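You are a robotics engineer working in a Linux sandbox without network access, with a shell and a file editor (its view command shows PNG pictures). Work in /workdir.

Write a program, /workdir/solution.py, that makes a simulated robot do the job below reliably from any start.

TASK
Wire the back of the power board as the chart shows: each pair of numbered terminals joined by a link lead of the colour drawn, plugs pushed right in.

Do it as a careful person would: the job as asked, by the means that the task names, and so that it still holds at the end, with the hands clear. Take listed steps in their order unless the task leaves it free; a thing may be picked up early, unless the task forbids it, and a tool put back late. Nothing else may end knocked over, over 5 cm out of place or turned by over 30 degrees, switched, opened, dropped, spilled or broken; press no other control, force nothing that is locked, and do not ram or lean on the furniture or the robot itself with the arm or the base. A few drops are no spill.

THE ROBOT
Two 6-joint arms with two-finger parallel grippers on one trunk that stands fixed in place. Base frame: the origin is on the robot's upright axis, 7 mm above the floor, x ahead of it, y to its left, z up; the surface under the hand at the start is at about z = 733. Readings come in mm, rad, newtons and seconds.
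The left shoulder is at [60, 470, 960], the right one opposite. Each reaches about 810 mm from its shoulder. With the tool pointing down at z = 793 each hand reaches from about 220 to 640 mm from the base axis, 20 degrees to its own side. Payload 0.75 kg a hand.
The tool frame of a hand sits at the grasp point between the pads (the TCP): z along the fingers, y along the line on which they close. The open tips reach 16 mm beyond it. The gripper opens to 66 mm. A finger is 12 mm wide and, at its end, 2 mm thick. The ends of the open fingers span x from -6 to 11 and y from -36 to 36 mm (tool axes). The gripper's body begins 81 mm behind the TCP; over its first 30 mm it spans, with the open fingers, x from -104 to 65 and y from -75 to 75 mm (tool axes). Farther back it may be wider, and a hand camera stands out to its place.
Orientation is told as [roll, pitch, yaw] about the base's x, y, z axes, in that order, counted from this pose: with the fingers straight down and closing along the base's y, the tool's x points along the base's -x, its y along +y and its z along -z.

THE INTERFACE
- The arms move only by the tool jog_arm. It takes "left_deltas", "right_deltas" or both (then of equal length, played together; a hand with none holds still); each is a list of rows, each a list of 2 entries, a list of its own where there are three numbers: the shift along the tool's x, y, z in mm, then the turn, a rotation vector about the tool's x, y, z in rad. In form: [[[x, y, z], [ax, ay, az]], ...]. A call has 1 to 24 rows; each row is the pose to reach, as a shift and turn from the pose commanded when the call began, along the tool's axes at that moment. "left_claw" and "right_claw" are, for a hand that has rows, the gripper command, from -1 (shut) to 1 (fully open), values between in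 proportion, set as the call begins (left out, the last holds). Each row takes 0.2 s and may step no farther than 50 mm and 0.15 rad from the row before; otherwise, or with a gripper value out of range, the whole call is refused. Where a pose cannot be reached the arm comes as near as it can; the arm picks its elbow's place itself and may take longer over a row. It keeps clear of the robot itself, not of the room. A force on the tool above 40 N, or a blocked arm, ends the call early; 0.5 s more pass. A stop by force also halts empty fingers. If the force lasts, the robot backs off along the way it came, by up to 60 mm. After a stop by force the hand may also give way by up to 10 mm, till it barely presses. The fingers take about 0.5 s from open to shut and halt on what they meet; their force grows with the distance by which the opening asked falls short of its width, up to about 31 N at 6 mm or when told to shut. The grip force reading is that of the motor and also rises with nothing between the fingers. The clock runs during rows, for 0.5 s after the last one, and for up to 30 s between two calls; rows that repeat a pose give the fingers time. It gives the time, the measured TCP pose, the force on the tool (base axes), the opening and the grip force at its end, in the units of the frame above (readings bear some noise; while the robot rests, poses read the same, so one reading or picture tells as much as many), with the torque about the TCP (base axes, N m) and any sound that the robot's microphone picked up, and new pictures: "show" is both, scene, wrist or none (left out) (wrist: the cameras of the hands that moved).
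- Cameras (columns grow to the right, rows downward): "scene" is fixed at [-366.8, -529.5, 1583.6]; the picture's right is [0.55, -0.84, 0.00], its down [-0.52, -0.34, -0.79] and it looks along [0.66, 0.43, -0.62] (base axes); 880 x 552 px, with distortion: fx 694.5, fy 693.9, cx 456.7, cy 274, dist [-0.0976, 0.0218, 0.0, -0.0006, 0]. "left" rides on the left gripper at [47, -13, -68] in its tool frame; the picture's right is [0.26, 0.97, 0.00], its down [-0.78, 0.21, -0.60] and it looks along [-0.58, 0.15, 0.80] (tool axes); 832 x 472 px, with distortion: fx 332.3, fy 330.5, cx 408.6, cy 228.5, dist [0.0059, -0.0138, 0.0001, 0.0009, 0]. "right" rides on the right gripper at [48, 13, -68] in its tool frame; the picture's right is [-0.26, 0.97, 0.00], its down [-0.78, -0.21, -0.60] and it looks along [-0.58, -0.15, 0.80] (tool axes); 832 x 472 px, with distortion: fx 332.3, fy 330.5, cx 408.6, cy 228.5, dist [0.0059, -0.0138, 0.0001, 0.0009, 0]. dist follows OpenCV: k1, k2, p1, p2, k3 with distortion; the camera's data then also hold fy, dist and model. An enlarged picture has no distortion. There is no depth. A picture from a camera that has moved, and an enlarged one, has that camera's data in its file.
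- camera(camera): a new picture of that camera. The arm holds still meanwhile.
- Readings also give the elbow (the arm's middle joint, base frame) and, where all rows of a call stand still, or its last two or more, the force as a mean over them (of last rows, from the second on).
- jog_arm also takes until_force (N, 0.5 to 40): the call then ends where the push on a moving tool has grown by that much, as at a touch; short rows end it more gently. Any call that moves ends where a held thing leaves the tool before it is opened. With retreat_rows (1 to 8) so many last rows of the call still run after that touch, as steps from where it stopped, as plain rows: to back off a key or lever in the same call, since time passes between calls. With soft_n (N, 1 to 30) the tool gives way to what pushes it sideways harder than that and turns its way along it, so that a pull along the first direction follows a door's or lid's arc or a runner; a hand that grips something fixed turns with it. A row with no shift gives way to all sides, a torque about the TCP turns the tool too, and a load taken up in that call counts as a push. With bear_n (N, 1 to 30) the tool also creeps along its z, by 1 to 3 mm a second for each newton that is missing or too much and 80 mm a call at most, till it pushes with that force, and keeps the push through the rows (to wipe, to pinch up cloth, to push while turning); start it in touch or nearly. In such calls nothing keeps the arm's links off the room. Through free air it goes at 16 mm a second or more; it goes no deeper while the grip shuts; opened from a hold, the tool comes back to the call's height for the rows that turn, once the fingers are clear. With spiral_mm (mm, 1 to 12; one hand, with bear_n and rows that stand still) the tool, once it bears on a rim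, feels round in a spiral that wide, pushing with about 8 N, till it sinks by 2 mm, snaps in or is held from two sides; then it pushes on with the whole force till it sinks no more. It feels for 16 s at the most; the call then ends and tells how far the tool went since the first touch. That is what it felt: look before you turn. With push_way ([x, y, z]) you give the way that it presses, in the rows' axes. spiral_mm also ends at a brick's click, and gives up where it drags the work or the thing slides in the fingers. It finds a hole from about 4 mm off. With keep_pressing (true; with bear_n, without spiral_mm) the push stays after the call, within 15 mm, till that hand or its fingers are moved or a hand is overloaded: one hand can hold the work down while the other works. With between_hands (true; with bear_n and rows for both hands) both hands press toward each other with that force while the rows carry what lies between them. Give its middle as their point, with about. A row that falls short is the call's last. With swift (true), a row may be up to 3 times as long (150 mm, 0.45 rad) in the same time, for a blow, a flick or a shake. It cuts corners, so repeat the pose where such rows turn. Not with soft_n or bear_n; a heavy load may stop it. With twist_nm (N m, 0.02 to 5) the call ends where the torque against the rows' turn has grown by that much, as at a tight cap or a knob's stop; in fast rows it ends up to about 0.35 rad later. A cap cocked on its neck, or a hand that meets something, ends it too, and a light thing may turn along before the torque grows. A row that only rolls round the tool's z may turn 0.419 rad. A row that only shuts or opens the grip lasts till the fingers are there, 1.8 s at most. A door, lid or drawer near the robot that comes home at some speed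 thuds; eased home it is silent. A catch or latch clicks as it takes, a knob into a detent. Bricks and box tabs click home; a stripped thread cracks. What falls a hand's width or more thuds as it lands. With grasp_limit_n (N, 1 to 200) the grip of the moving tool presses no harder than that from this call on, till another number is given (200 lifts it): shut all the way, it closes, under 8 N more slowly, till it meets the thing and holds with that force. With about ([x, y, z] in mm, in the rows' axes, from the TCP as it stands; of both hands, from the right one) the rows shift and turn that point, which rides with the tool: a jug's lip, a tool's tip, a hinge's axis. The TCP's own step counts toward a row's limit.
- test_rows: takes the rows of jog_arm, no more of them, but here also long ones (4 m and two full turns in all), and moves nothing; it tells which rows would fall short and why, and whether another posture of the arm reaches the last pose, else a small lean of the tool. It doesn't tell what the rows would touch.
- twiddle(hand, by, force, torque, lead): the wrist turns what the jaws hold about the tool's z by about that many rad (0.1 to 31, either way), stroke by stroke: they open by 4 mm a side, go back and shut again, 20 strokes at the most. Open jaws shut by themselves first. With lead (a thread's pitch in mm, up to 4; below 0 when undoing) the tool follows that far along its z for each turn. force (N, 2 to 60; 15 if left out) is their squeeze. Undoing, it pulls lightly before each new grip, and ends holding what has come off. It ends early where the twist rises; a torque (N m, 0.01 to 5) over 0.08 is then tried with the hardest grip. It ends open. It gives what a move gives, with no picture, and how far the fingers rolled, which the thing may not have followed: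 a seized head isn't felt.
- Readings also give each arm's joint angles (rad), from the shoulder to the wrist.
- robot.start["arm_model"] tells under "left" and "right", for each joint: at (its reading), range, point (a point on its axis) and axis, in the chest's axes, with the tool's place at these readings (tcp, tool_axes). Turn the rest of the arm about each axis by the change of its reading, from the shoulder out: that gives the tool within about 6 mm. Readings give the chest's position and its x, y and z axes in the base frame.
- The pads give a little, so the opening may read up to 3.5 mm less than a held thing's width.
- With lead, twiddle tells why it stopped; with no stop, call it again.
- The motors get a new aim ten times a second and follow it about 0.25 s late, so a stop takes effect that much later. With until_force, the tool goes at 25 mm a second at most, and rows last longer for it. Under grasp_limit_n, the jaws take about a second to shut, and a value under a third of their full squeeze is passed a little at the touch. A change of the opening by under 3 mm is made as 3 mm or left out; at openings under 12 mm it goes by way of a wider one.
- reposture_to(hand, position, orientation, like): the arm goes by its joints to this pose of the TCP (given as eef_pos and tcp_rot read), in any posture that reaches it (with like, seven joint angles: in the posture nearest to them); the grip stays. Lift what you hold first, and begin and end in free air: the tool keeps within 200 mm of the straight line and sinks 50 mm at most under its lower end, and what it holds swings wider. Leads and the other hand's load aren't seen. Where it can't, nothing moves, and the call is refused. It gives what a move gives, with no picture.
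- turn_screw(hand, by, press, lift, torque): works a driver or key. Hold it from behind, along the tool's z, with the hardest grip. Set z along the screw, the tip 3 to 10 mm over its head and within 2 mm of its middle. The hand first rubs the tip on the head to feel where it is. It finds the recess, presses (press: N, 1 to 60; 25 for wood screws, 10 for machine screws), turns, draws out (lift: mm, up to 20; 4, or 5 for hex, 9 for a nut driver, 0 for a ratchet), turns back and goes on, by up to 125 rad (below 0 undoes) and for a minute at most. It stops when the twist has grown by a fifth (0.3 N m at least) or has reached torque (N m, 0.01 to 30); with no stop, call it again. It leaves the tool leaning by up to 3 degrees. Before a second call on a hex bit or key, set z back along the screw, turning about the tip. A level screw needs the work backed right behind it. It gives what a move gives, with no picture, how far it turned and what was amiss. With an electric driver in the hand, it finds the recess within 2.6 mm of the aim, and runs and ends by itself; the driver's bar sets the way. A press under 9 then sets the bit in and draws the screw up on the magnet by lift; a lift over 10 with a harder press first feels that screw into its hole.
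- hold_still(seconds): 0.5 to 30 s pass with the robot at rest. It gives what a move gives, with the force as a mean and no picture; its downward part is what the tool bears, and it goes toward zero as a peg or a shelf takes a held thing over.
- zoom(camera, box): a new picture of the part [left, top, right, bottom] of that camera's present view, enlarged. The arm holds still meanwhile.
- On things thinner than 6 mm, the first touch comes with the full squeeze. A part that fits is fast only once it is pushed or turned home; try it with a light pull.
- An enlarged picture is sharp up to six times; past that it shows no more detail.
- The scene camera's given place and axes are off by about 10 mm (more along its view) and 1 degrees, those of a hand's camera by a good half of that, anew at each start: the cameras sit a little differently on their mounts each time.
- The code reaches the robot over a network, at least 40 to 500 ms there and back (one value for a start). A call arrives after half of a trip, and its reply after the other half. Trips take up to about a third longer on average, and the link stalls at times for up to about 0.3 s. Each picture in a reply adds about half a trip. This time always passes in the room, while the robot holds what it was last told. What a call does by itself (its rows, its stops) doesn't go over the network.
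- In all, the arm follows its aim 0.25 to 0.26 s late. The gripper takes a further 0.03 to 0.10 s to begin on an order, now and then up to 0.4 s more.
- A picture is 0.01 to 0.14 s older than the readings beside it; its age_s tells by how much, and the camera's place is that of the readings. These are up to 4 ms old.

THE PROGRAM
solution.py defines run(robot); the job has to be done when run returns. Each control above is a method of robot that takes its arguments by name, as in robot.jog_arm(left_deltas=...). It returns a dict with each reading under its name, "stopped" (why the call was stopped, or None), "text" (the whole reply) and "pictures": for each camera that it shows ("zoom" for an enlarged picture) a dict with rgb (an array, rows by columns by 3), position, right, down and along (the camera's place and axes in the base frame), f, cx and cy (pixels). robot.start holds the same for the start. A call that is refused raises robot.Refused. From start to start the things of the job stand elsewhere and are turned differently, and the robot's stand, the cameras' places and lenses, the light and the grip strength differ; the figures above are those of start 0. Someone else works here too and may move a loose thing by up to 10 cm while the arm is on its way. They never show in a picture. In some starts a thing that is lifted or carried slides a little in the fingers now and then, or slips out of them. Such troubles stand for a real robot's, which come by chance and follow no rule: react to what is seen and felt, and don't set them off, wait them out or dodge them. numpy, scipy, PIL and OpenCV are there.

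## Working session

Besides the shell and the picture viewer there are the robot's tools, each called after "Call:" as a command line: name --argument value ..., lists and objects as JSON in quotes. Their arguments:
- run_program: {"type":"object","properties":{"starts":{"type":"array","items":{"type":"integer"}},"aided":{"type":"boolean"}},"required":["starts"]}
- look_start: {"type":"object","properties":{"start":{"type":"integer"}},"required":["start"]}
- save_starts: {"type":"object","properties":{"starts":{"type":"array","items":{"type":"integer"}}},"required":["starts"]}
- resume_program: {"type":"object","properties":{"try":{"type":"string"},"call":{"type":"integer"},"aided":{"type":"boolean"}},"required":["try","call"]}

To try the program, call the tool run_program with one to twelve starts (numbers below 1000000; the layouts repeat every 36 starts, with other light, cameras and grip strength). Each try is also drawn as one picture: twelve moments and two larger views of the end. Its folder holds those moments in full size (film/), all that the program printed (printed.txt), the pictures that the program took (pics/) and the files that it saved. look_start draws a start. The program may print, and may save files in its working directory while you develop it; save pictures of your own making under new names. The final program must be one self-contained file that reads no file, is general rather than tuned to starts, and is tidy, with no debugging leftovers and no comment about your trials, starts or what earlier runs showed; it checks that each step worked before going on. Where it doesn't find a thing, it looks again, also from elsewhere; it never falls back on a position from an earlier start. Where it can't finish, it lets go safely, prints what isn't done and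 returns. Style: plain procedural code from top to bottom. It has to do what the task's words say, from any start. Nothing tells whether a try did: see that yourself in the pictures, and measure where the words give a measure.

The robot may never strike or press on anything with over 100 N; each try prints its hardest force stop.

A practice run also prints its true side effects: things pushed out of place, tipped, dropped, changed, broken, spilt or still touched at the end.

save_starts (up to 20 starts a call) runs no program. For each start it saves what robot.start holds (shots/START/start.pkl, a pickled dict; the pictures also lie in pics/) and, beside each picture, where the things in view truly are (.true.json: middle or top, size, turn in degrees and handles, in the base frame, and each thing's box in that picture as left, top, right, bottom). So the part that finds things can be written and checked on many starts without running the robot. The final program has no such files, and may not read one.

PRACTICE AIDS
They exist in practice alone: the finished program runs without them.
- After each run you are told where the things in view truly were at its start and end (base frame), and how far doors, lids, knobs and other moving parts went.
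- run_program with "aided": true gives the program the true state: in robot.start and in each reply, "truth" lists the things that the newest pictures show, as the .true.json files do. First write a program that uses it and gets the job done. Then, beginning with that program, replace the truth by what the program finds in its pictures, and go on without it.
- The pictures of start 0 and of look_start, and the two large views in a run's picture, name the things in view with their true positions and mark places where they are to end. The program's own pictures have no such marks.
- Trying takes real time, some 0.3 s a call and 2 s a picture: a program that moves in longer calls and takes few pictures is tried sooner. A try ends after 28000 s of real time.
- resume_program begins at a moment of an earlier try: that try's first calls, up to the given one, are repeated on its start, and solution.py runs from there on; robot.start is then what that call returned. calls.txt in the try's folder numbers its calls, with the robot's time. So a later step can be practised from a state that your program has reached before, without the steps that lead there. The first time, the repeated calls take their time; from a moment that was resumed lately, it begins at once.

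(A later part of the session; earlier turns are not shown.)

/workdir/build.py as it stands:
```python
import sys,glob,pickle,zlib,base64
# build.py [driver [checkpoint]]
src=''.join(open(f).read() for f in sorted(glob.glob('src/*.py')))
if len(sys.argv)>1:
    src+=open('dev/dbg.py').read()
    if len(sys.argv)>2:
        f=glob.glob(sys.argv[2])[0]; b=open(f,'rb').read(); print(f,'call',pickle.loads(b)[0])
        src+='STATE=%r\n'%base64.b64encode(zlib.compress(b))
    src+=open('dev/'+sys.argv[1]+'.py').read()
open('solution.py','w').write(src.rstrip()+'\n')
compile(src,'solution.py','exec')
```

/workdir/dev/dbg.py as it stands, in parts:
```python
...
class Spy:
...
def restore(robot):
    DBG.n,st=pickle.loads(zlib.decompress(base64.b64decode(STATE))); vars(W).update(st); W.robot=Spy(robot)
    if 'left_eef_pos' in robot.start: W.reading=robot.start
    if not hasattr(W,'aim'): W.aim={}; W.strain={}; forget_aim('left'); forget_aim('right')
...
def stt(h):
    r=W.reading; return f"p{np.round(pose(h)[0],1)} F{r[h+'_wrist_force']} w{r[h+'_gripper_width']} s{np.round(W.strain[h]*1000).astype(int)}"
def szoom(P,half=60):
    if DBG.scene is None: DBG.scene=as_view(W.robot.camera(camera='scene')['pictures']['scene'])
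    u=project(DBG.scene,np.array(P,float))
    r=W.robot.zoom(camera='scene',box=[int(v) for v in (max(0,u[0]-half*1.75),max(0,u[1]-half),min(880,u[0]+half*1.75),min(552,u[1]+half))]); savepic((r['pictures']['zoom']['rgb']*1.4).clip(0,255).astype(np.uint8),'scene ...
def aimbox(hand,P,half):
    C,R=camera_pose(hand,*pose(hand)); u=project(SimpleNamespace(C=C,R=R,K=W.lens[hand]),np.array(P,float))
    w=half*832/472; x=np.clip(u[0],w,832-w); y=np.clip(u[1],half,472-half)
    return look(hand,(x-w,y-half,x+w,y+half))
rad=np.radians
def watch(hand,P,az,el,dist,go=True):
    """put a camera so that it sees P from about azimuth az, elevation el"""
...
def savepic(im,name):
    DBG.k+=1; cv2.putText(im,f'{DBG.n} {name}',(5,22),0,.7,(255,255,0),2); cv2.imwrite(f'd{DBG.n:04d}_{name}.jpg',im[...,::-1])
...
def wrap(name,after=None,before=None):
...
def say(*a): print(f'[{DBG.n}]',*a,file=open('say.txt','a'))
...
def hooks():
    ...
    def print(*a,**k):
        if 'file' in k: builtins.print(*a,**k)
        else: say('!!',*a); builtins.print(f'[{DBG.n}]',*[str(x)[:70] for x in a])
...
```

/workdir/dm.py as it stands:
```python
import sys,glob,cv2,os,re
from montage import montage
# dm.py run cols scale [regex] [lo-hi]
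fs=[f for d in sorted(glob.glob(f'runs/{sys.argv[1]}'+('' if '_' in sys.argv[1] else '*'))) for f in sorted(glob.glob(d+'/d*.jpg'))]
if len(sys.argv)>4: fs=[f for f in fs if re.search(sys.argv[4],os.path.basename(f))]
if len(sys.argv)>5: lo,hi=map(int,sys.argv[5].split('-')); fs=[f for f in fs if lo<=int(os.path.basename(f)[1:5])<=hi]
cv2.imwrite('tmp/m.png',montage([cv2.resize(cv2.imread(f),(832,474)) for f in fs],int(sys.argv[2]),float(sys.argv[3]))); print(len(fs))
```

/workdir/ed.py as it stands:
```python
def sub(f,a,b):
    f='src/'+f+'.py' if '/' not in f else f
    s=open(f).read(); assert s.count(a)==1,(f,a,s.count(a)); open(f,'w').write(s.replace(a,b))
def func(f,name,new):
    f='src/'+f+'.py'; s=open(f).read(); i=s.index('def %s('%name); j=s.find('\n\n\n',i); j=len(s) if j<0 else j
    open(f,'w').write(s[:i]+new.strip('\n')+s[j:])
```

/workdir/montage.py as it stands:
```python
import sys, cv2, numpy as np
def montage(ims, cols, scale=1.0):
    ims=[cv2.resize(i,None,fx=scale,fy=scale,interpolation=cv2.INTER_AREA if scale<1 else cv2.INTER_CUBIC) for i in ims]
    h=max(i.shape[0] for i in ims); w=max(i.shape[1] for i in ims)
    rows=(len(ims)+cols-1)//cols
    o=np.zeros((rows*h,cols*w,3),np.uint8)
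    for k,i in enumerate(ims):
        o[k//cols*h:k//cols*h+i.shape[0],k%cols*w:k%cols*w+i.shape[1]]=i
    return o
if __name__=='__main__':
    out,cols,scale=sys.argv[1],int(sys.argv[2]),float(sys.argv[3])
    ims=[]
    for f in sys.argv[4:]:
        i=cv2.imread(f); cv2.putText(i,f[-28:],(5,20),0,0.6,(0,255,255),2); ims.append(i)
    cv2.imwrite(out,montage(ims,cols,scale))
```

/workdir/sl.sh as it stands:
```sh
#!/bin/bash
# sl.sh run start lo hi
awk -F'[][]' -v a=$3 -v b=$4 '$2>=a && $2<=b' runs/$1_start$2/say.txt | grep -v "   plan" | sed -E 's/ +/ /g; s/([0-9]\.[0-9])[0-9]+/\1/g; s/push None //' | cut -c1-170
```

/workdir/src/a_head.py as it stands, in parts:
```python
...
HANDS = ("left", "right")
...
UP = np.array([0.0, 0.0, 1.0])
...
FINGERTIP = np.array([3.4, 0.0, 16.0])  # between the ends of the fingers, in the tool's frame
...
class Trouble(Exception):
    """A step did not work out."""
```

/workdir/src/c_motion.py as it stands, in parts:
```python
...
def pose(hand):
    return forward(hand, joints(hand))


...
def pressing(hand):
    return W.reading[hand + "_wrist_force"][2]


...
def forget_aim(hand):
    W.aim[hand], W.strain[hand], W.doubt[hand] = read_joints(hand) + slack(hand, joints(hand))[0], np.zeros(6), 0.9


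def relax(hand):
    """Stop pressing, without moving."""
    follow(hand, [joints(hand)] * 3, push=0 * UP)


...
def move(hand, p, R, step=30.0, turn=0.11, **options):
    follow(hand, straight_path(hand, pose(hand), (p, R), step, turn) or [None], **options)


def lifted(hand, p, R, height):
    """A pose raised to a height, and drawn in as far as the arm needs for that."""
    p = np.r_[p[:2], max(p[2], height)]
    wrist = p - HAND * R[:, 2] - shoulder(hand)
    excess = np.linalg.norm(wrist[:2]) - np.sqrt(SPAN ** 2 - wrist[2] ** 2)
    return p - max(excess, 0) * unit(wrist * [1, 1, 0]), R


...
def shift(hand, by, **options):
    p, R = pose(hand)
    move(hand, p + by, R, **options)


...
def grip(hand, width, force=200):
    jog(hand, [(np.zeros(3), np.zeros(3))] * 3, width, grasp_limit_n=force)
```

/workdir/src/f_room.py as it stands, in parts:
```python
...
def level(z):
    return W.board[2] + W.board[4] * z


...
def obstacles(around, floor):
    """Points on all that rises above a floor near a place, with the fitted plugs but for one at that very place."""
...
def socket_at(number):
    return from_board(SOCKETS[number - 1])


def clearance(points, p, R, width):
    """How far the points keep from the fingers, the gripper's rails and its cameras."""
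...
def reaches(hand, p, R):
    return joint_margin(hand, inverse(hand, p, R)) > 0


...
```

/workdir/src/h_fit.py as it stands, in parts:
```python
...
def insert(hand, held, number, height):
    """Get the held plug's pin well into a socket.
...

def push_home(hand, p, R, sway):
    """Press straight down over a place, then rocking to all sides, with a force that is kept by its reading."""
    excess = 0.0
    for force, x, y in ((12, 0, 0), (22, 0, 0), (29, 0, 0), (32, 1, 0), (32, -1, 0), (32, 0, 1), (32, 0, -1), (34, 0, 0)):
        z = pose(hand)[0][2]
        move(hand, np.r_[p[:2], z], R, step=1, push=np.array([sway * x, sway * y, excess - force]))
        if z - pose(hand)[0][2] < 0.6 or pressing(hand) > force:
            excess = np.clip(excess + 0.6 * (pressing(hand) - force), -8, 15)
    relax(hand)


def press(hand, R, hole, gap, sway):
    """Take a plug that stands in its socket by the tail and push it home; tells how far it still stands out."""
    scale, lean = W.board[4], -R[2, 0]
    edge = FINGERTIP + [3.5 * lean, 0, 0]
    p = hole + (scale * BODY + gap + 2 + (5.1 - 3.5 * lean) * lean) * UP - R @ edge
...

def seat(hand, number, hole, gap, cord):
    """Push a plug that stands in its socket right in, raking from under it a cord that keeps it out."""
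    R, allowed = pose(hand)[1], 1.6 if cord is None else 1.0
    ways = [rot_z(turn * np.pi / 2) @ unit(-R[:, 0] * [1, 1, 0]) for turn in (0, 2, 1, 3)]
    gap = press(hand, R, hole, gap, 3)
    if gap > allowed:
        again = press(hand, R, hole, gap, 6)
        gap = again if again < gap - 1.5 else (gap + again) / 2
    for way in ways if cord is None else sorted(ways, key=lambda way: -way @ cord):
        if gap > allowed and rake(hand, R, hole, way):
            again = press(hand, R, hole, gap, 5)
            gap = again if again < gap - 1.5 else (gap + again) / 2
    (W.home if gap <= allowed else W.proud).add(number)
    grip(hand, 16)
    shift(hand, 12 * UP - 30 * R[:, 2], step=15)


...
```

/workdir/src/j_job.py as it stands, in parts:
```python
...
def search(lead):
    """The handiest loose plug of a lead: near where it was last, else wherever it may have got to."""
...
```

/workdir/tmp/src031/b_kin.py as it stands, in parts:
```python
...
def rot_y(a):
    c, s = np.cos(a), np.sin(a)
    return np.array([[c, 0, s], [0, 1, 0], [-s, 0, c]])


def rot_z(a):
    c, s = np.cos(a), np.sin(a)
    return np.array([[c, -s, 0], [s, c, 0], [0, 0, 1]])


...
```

View /workdir/tmp/m.png

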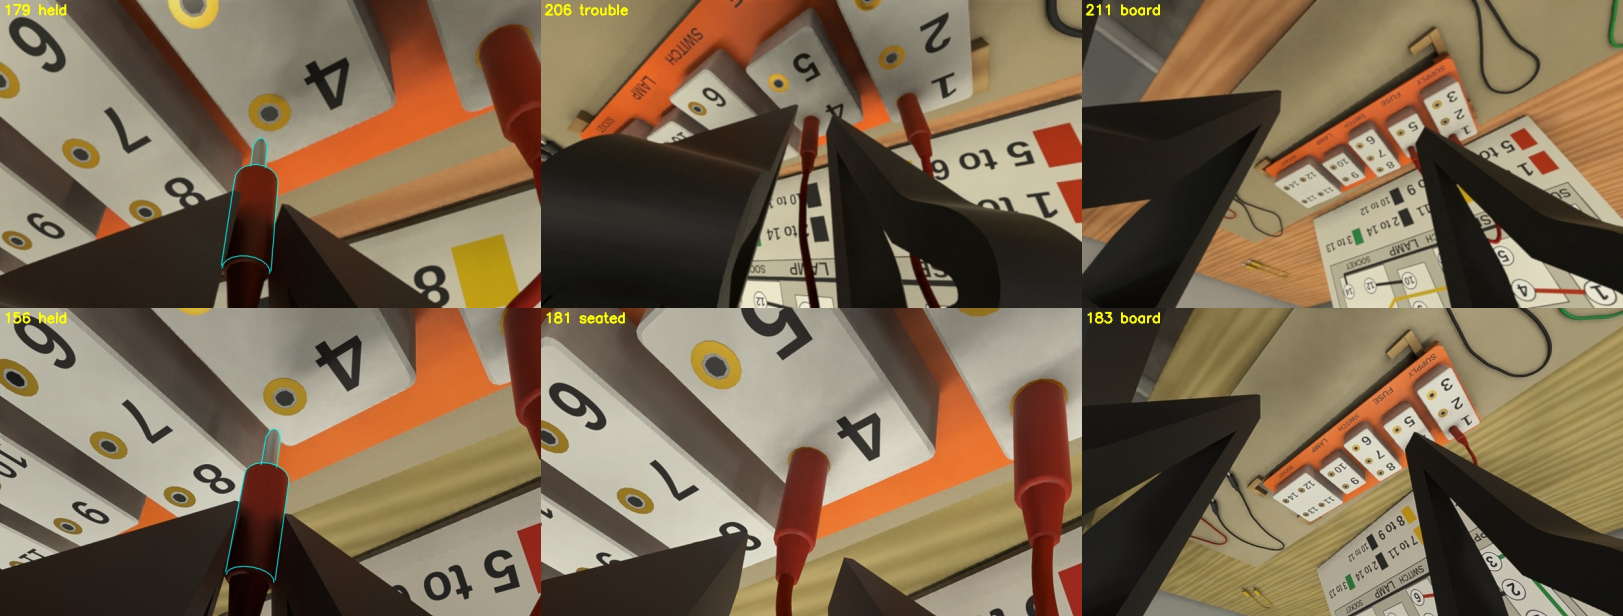

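```bash
cd /workdir && cat > dev/e18.py <<'E'
def run(robot):
    restore(robot); DBG.n=178; h='left'
    for k in HANDS: forget_aim(k)
    P=socket_at(4)+70*UP
    szoom(P,55)
    watch('right',P,rad(100),rad(15),230); savepic((aimbox('right',P,130).rgb*1.5).clip(0,255).astype(np.uint8),'a')
    grip(h,16); savepic((aimbox('right',P,130).rgb*1.5).clip(0,255).astype(np.uint8),'b'); szoom(P,55)
    R=pose(h)[1]
    for k in range(2): shift(h,4*UP-10*R[:,2],step=5); print(stt(h))
    savepic((aimbox('right',P,130).rgb*1.5).clip(0,255).astype(np.uint8),'c'); szoom(P,55)
E
python3 build.py e18 runs/034_start20/ck_w1.pkl
```

```text
runs/034_start20/ck_w1.pkl call 183
```

Call:
resume_program --try "034_start20" --call 178

```text
start 20: the program ran to its end; ended at 266 s after 11 calls; force stops 0; side effects: pw red1 lead is still touched; picture: runs/035_start20/film.png
truly, at the start (base frame, mm): yellow link lead middle [676.0, 336.0, 734.0]; yellow link plug middle [609.0, 375.0, 737.0], turned 67.0 degrees; yellow link plug middle [601.0, 324.0, 737.0], turned 118.0 degrees; green link lead middle [432.0, 224.0, 745.0]; green link plug middle [311.0, 251.0, 748.0], turned 89.0 degrees; green link plug middle [340.0, 215.0, 748.0], turned 76.0 degrees; red link lead middle [343.0, 143.0, 748.0]; red link plug middle [334.0, 193.0, 748.0], turned 43.0 degrees; red link plug middle [295.0, 215.0, 748.0], turned 29.0 degrees; black link lead middle [416.0, 115.0, 745.0]; black link plug middle [305.0, 121.0, 748.0], turned 89.0 degrees; black link plug middle [303.0, 92.0, 748.0], turned 87.0 degrees; yellow link lead middle [605.0, -683.0, 734.0]; yellow link plug middle [553.0, -625.0, 737.0], turned 53.0 degrees; yellow link plug middle [534.0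, -650.0, 737.0], turned 53.0 degrees; black link lead middle [405.0, -369.0, 745.0]
truly, at the end (base frame, mm): yellow link lead middle [676.0, 336.0, 734.0]; yellow link plug middle [609.0, 375.0, 737.0], turned 67.0 degrees; yellow link plug middle [601.0, 324.0, 737.0], turned 118.0 degrees; green link lead middle [432.0, 224.0, 745.0]; green link plug middle [311.0, 251.0, 748.0], turned 90.0 degrees; green link plug middle [340.0, 215.0, 748.0], turned 75.0 degrees; red link lead middle [439.0, -18.0, 860.0]; red link plug middle [429.0, -46.0, 791.0], turned -113.0 degrees; red link plug middle [443.0, 3.0, 791.0], turned 31.0 degrees; black link lead middle [416.0, 115.0, 745.0]; black link plug middle [305.0, 122.0, 748.0], turned 89.0 degrees; black link plug middle [303.0, 92.0, 748.0], turned 86.0 degrees; yellow link lead middle [605.0, -683.0, 734.0]; yellow link plug middle [553.0, -625.0, 737.0], turned 53.0 degrees; yellow link plug middle [534.0, -650.0, 737.0], turned 53.0 degrees; black link lead middle [405.0, -369.0, 745.0]
watch [  1.75   0.26 230.  ]
p[426.1 -34.3 830.2] F[6.5, -9.3, -5.1] w16.2 s[0 0 0 0 0 0]
p[422.7 -29.8 840.5] F[6.9, -8.8, -6.4] w16.1 s[0 0 0 0 0 0]
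```

```bash
cd /workdir; python3 dm.py 035_start20 3 0.75
```

```text
6
```

View /workdir/tmp/m.png

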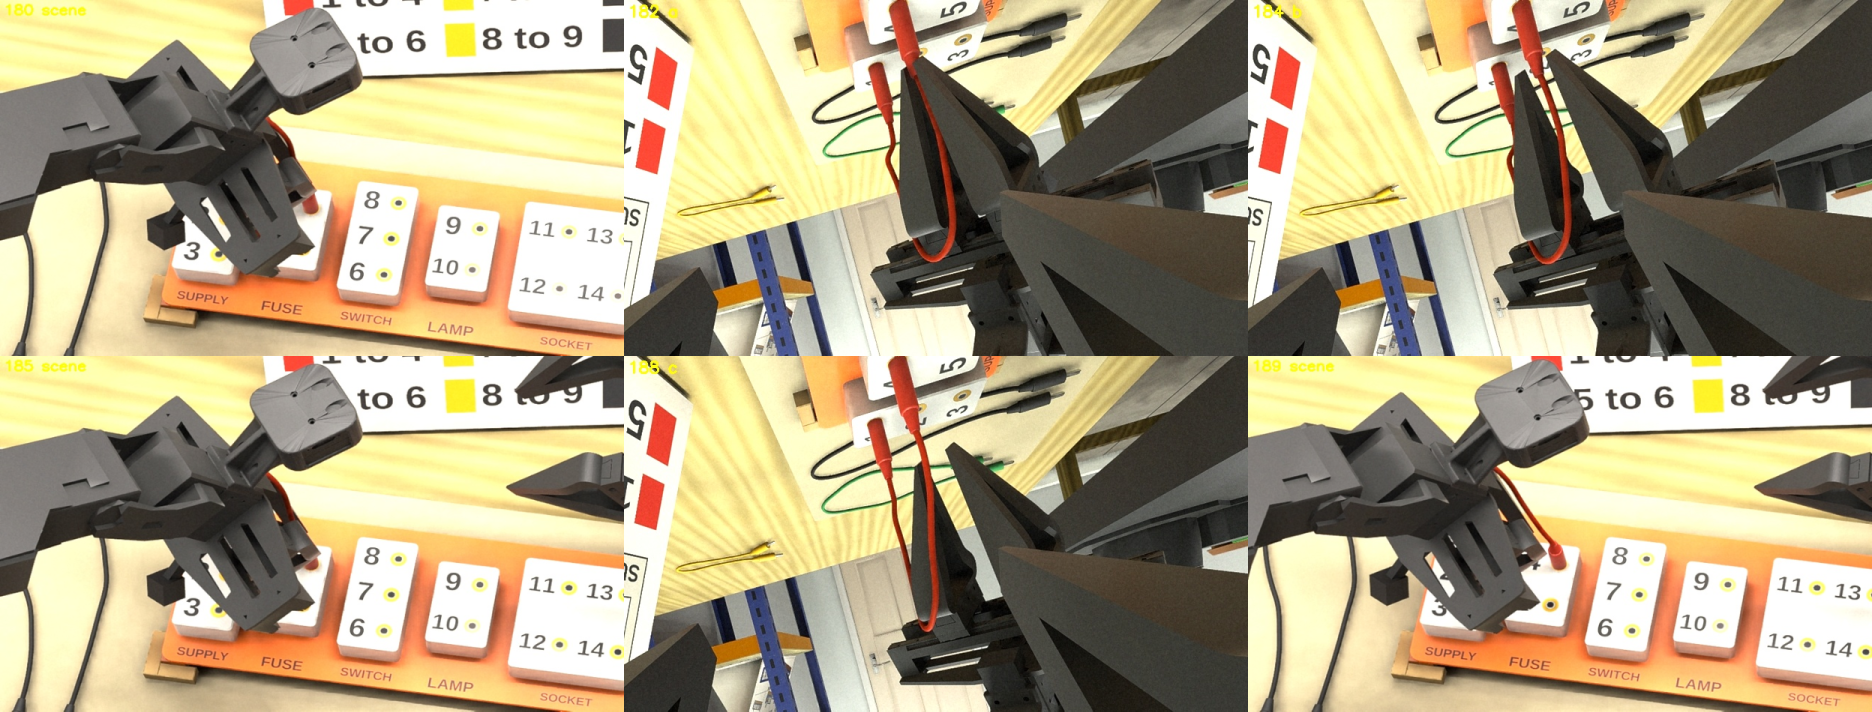

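```bash
cd /workdir && grep -n "passed its limit" runs/034_start7/say.txt | cut -c1-75; head -c 600 runs/034_start7/calls.txt | head -3; grep -i "stop\| N" runs/034_start7/calls.txt | head -12 | cut -c1-160; ls runs/034_start7 | grep -v "^d[0-9]" | tr '\n' ' '; cat > t48.py <<'E'
import re,glob,sys,numpy as np
np.set_printoptions(suppress=True,precision=2,linewidth=170)
rows=[]
for d in sorted(glob.glob('runs/'+sys.argv[1]+'*')):
    L=open(d+'/say.txt').read().split('\n'); lim={'034_start7':204,'034_start20':180,'034_start1':810}.get(d[5:],9999); need=[]; gaps=[]
    for i,l in enumerate(L):
        m=re.match(r'\[(\d+)\] PRESS (\w+) gap (\S+) lean (\S+) w (\S+) d (\S+) F (\S+) was (\S+)',l)
        if not m or int(m[1])>lim: continue
        gaps.append(m[2][0]+'%.1f'%float(m[3])); rows.append([float(m[k]) for k in range(3,9)])
        seq=[]; j=i-2
        while True:
            a=re.search(r'at \[(.*?)\] miss .* push \[(.*?)\] F \[(.*?)\] w (\S+)',L[j])
            if not a: break
            seq.insert(0,(float(a[1].split()[2])+2.7*float(a[4]),float(a[3].split(',')[2]))); j-=1
        g=np.array([s[0] for s in seq]); k=np.argmax(g<g[-1]+1.0); need.append('%.0f>%.0f'%(float(m[8]),seq[k][1]))
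    print(d[9:],' '.join(gaps),'\n      ',' '.join(need))
A=np.array(rows); A=A[np.abs(A[:,0])<2.6]; X=np.c_[np.ones(len(A)),A[:,1]-.4,A[:,2]-5.8,(A[:,3]-560)/100,A[:,4]]
c=np.linalg.lstsq(X,A[:,0],rcond=None)[0]; print(len(A),A[:,0].mean(),A[:,0].std(),c,(A[:,0]-X@c).std())
E
python3 t48.py 034
```

```text
158:[205] !! Socket 4: stopped in row 3 (left hand): the force on the tool 
1651:[1968] !! Socket 6: stopped in row 3 (right hand): the force on the to
1860:[2197] !! Socket 5: stopped in row 2 (right hand): the force on the to
2597:[2940] !! Socket 2: stopped in row 1 (right hand): the force on the to
2709:[3057] !! Socket 2: stopped in row 14 (right hand): the force on the t
4478:[5008] !! Socket 8: stopped in row 6 (right hand): the force on the to
5412:[6006] !! Socket 6: stopped in row 3 (right hand): the force on the to
5413:[6011] !! While putting a plug down: stopped in row 4 (right hand): th
1 3.6 s jog_arm
2 5.4 s jog_arm
3 5.6 s zoom
calls.txt ck_w1.pkl ck_w2.pkl ck_w3.pkl ck_w4.pkl ck_w5.pkl ck_w6.pkl ck_w7.pkl film film.png pics printed.txt say.txt solution.py views.pkl start0 l-0.2 l0.1 r-1.2 r-1.2 l-0.5 l-0.2 r-2.1 r-0.4 r-0.9 r-1.1 l-0.8 l-0.6 l-0.2 l-0.5 
       5>25 5>20 6>14 5>26 5>22 5>30 5>28 4>27 6>31 4>34 5>30 1>17 5>32 1>19
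start1 l0.4 l0.9 l-0.1 l0.3 l0.2 l1.3 l0.5 l1.3 l0.7 
       5>30 2>21 5>31 4>31 4>30 6>26 6>30 2>25 4>35
start10 l0.5 l0.5 l0.3 l-0.2 r0.3 r-0.4 l-0.6 l0.2 l-0.0 l-0.4 r0.0 l0.8 l0.6 r-0.2 
       5>26 5>30 5>25 4>16 5>20 3>25 4>25 5>28 0>19 2>16 4>20 3>14 4>18 5>13
start12 l0.9 l-0.7 l0.7 l1.1 r0.9 r0.4 l0.5 l0.2 r0.8 r0.4 l0.1 l1.2 l0.1 l0.4 
       4>12 4>24 5>21 4>31 1>18 6>24 4>13 6>26 1>17 6>13 5>17 0>19 5>19 5>23
start2 l0.1 l1.1 r0.3 r0.0 r0.1 r0.4 r-0.3 r-1.9 r0.4 r0.2 r-0.3 r-0.2 r0.4 r0.2 
       2>16 5>25 3>28 4>30 2>22 1>16 2>15 0>19 4>29 2>16 4>22 4>12 1>16 5>30
start20 l0.6 l0.3 
       4>14 1>16
start26 l1.1 l0.9 l1.6 l-0.1 r0.4 r0.2 l0.6 l-0.4 r0.3 r0.4 l0.9 r0.6 l1.7 l1.3 r-0.1 l1.5 
       1>17 4>19 1>16 5>16 6>29 4>24 1>16 5>28 5>20 5>20 5>30 4>21 5>26 2>17 5>15 2>18
start29 l-0.9 l-0.5 r0.1 r1.3 r0.0 r0.9 r0.9 r0.7 r0.8 r0.4 r0.8 r0.5 r1.3 r0.7 
       1>31 1>16 2>14 3>28 4>22 5>26 4>32 8>22 5>18 5>30 3>18 4>23 5>22 4>21
start31 l-1.1 l0.5 r0.2 r0.2 r0.0 r0.1 r0.4 r0.5 r0.2 r0.0 r-0.7 r4.8 r0.6 r0.8 r0.1 r0.8 
       4>25 6>32 3>13 5>12 5>31 4>27 4>15 -0>17 5>27 5>20 4>16 5>14 5>25 1>14 2>15 1>19
start35 l2.3 l1.7 l1.8 l1.6 l1.5 l1.1 l1.7 l1.3 r-0.2 r0.6 r-0.1 r-1.1 l0.8 l0.5 r-0.4 r-0.0 l1.3 r-0.5 l0.3 r-0.4 
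       4>22 2>29 2>18 2>27 2>16 2>17 4>15 2>21 5>26 5>28 4>29 1>34 4>22 4>25 4>25 4>18 5>20 5>26 5>24 3>13
start4 l0.2 l-0.4 r0.3 r1.1 r0.5 r-0.1 r-0.3 r-0.3 r0.5 r-1.0 l-1.2 r-0.4 r-0.6 r1.2 r0.8 
       1>34 4>23 2>15 1>17 5>31 5>23 5>32 3>16 4>20 4>20 -0>17 5>33 5>31 4>19 1>19
start7 l0.6 l0.2 
       4>32 1>29
149 0.27020134228187914 0.7381524822000289 [ 0.28  1.03  0.13 -0.07  0.  ] 0.7323644635695834
```

```bash
cd /workdir && for c in 3057 5008 2940; do ./sl.sh 034 7 $((c-4)) $c | cut -c1-130 | tail -5; echo; done; python3 - <<'E'
from ed import *
func('h_fit','push_home','''
def push_home(hand, p, R, sway):
    """Press straight down over a place, then rocking to all sides, with a force that is kept by its reading."""
    excess = 0.0
    for force, x, y in ((12, 0, 0), (22, 0, 0), (28, 0, 0), (30, 1, 0), (30, -1, 0), (30, 0, 1), (30, 0, -1), (32, 0, 0)):
        z = pose(hand)[0][2]
        try:
            move(hand, np.r_[p[:2], z], R, step=1, push=np.array([sway * x, sway * y, excess - force]))
        except Trouble:
            return False
        if z - pose(hand)[0][2] < 0.6 or pressing(hand) > force:
            excess = np.clip(excess + 0.6 * (pressing(hand) - force), -8, 15)
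    relax(hand)
    return True
''')
sub('h_fit','def seat(','''def rise(hand, height):
    """Go up step by step; False as soon as something holds the hand back."""
    (p, R), forces = pose(hand), []
    for z in np.arange(p[2] + 9, height + 9, 9):
        move(hand, *lifted(hand, p, R, z), step=5, push=0 * UP)
        forces.append(pressing(hand))
        if z - pose(hand)[0][2] > 2 and forces[-1] < np.median(forces[:3]) - 2:
            return False
    return True


def withdraw(hand, hole, lean):
    """Leave a fitted plug.

    A standing loop of cord may have slipped over the shoulder on a finger's back, and would lift the board with it.
    Leaning back about the fingertips frees it.
    """
    (p, R), fixed = pose(hand), obstacles(hole, level(5))
    tips = p + R @ FINGERTIP + 2 * UP
    for lean, turn, width in ((lean, 0, 16), (0.6, 0, 12), (0.6, 0.4, 20), (0.6, -0.4, 20), (-0.3, 0, 12)):
        grip(hand, width)
        for share in (1, 0.75, 0.5, 0.25, 0):
            leaning = rot_z(share * turn) @ R @ rot_y(-share * lean)
            p = tips - leaning @ FINGERTIP
            if reaches(hand, p, leaning) and leaning[2, 2] < -0.55 and clearance(fixed, p, leaning, width) > 0:
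                break
        move(hand, p, leaning, step=5, push=0 * UP)
        if rise(hand, level(75)):
            return
        move(hand, tips - R @ FINGERTIP, R, step=5, push=0 * UP)
    raise Trouble("the hand is caught in a cord")


def seat(''')
E
cat > dev/e19.py <<'E'
def run(robot):
    restore(robot); hooks(); DBG.n=178; h='left'
    for k in HANDS: forget_aim(k)
    P=socket_at(4)+70*UP
    watch('right',P,rad(100),rad(15),230); grip(h,16); p,R=pose(h)
    for k in range(6): move(h,p+(k%2)*2*UP,R)
    DBG.verbose=True
    def pic(*a): savepic((aimbox('right',P,130).rgb*1.5).clip(0,255).astype(np.uint8),'a')
    wrap('rise',lambda r,*a:(print('rise',r),pic()),pic)
    withdraw(h,socket_at(4),LEAN)
LEAN=0
E
python3 build.py e19 runs/034_start20/ck_w1.pkl
```

```text
[3053] at [ 0.3 121.5 4.9] miss [ 0.5 -0.0 0.5] F [7.3, 8.2, -3.5] w 14.6
[3055] at [ -0.8 119.8 5.5] miss [-0.5 -1.7 0.0] push [ 0. 0. -12.] F [0.6, -2.9, 16.8] w 3.8
[3056] at [ 5.4 98.0 -24.4 ] miss [ 5.1 -23.7 -29.9] push [ 0. 0. -19.1] F [0.4, -3.7, 7.6] w 1.4
[3057] !! Socket 2: stopped in row 14 (right hand): the force on the tool passed its limit at 50 N (the readings are from after th

[5004] at [17.6 12.6 1.6] miss [0.0 0.7 0.0] F [1.5, 0.2, -3.2] w 14.6
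[5006] at [17.0 9.1 -5.5] miss [-0.6 -2.6 -9.3] push [ 0. 0. -12.] F [3.6, 3.2, 7.5] w 4.8
[5007] at [ 16.9 6.1 -17.5] miss [ -0.8 -5.7 -12. ] push [ 0. 0. -22.] F [6.1, 4.4, 20.7] w 4.6
[5008] !! Socket 8: stopped in row 6 (right hand): the force on the tool passed its limit at 45 N (the readings are from after the

[2936] at [ 7.7 127.8 9.4] miss [0.4 0.7 4.7 ] F [-6.5, -8.2, 5.8] w 14.9
[2937] at [ 8.9 128.2 9.5] miss [1.6 1.0 4.8] F [-2.0, -3.3, 9.0] w 14.9
[2938] at [ 8.9 128.3 9.5] miss [1.6 1.2 4.7] F [-1.2, -1.1, 9.0] w 14.9
[2940] !! Socket 2: stopped in row 1 (right hand): the force on the tool passed its limit at 43 N (the readings are from after the

runs/034_start20/ck_w1.pkl call 183
```

Call:
resume_program --try "034_start20" --call 178

```text
start 20: the program ran to its end; ended at 274 s after 15 calls; force stops 0; side effects: pw red1 lead is still touched; picture: runs/036_start20/film.png
truly, at the start (base frame, mm): yellow link lead middle [676.0, 336.0, 734.0]; yellow link plug middle [609.0, 375.0, 737.0], turned 67.0 degrees; yellow link plug middle [601.0, 324.0, 737.0], turned 118.0 degrees; green link lead middle [432.0, 224.0, 745.0]; green link plug middle [311.0, 251.0, 748.0], turned 89.0 degrees; green link plug middle [340.0, 215.0, 748.0], turned 76.0 degrees; red link lead middle [343.0, 143.0, 748.0]; red link plug middle [334.0, 193.0, 748.0], turned 43.0 degrees; red link plug middle [295.0, 215.0, 748.0], turned 29.0 degrees; black link lead middle [416.0, 115.0, 745.0]; black link plug middle [305.0, 121.0, 748.0], turned 89.0 degrees; black link plug middle [303.0, 92.0, 748.0], turned 87.0 degrees; yellow link lead middle [605.0, -683.0, 734.0]; yellow link plug middle [553.0, -625.0, 737.0], turned 53.0 degrees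; yellow link plug middle [534.0, -650.0, 737.0], turned 53.0 degrees; black link lead middle [405.0, -369.0, 745.0]
truly, at the end (base frame, mm): yellow link lead middle [676.0, 336.0, 734.0]; yellow link plug middle [609.0, 375.0, 737.0], turned 67.0 degrees; yellow link plug middle [601.0, 324.0, 737.0], turned 118.0 degrees; green link lead middle [432.0, 224.0, 745.0]; green link plug middle [311.0, 251.0, 748.0], turned 90.0 degrees; green link plug middle [340.0, 215.0, 748.0], turned 75.0 degrees; red link lead middle [442.0, -23.0, 867.0]; red link plug middle [431.0, -48.0, 797.0], turned -113.0 degrees; red link plug middle [444.0, 1.0, 798.0], turned 30.0 degrees; black link lead middle [416.0, 115.0, 745.0]; black link plug middle [305.0, 122.0, 748.0], turned 89.0 degrees; black link plug middle [303.0, 92.0, 748.0], turned 87.0 degrees; yellow link lead middle [605.0, -683.0, 734.0]; yellow link plug middle [553.0, -625.0, 737.0], turned 53.0 degrees; yellow link plug middle [534.0, -650.0, 737.0], turned 53.0 degrees; black link lead middle [405.0, -369.0, 745.0]
[178] watch [  1.75   0.26 230.  ]
[192] rise True
```

```bash
cd /workdir; ./sl.sh 036 20 178 260; python3 dm.py 036_start20 4 0.55
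```

```text
[178] !! watch [ 1.7 0.2 230. ]
[188] at [18.5 67.7 11.0] miss [ 0.2 0.2 -1.8] push [0. 0. 0.] F [-0.4, 0.6, -4.6] w 16.2
[190] at [16.9 69.9 12.8] miss [-1.5 2.2 -7.2 ] push [0. 0. 0.] F [0.4, -1.3, -6.7] w 16.2
[191] at [15.1 70.9 17.4] miss [ -3.2 3.3 -11.5] push [0. 0. 0.] F [0.5, -0.3, -8.1] w 16.1
[192] at [15.5 71.7 23.8] miss [ -2.8 4.0 -14.1] push [0. 0. 0.] F [2.6, -4.1, -9.9] w 16.1
[192] !! rise True
2
```

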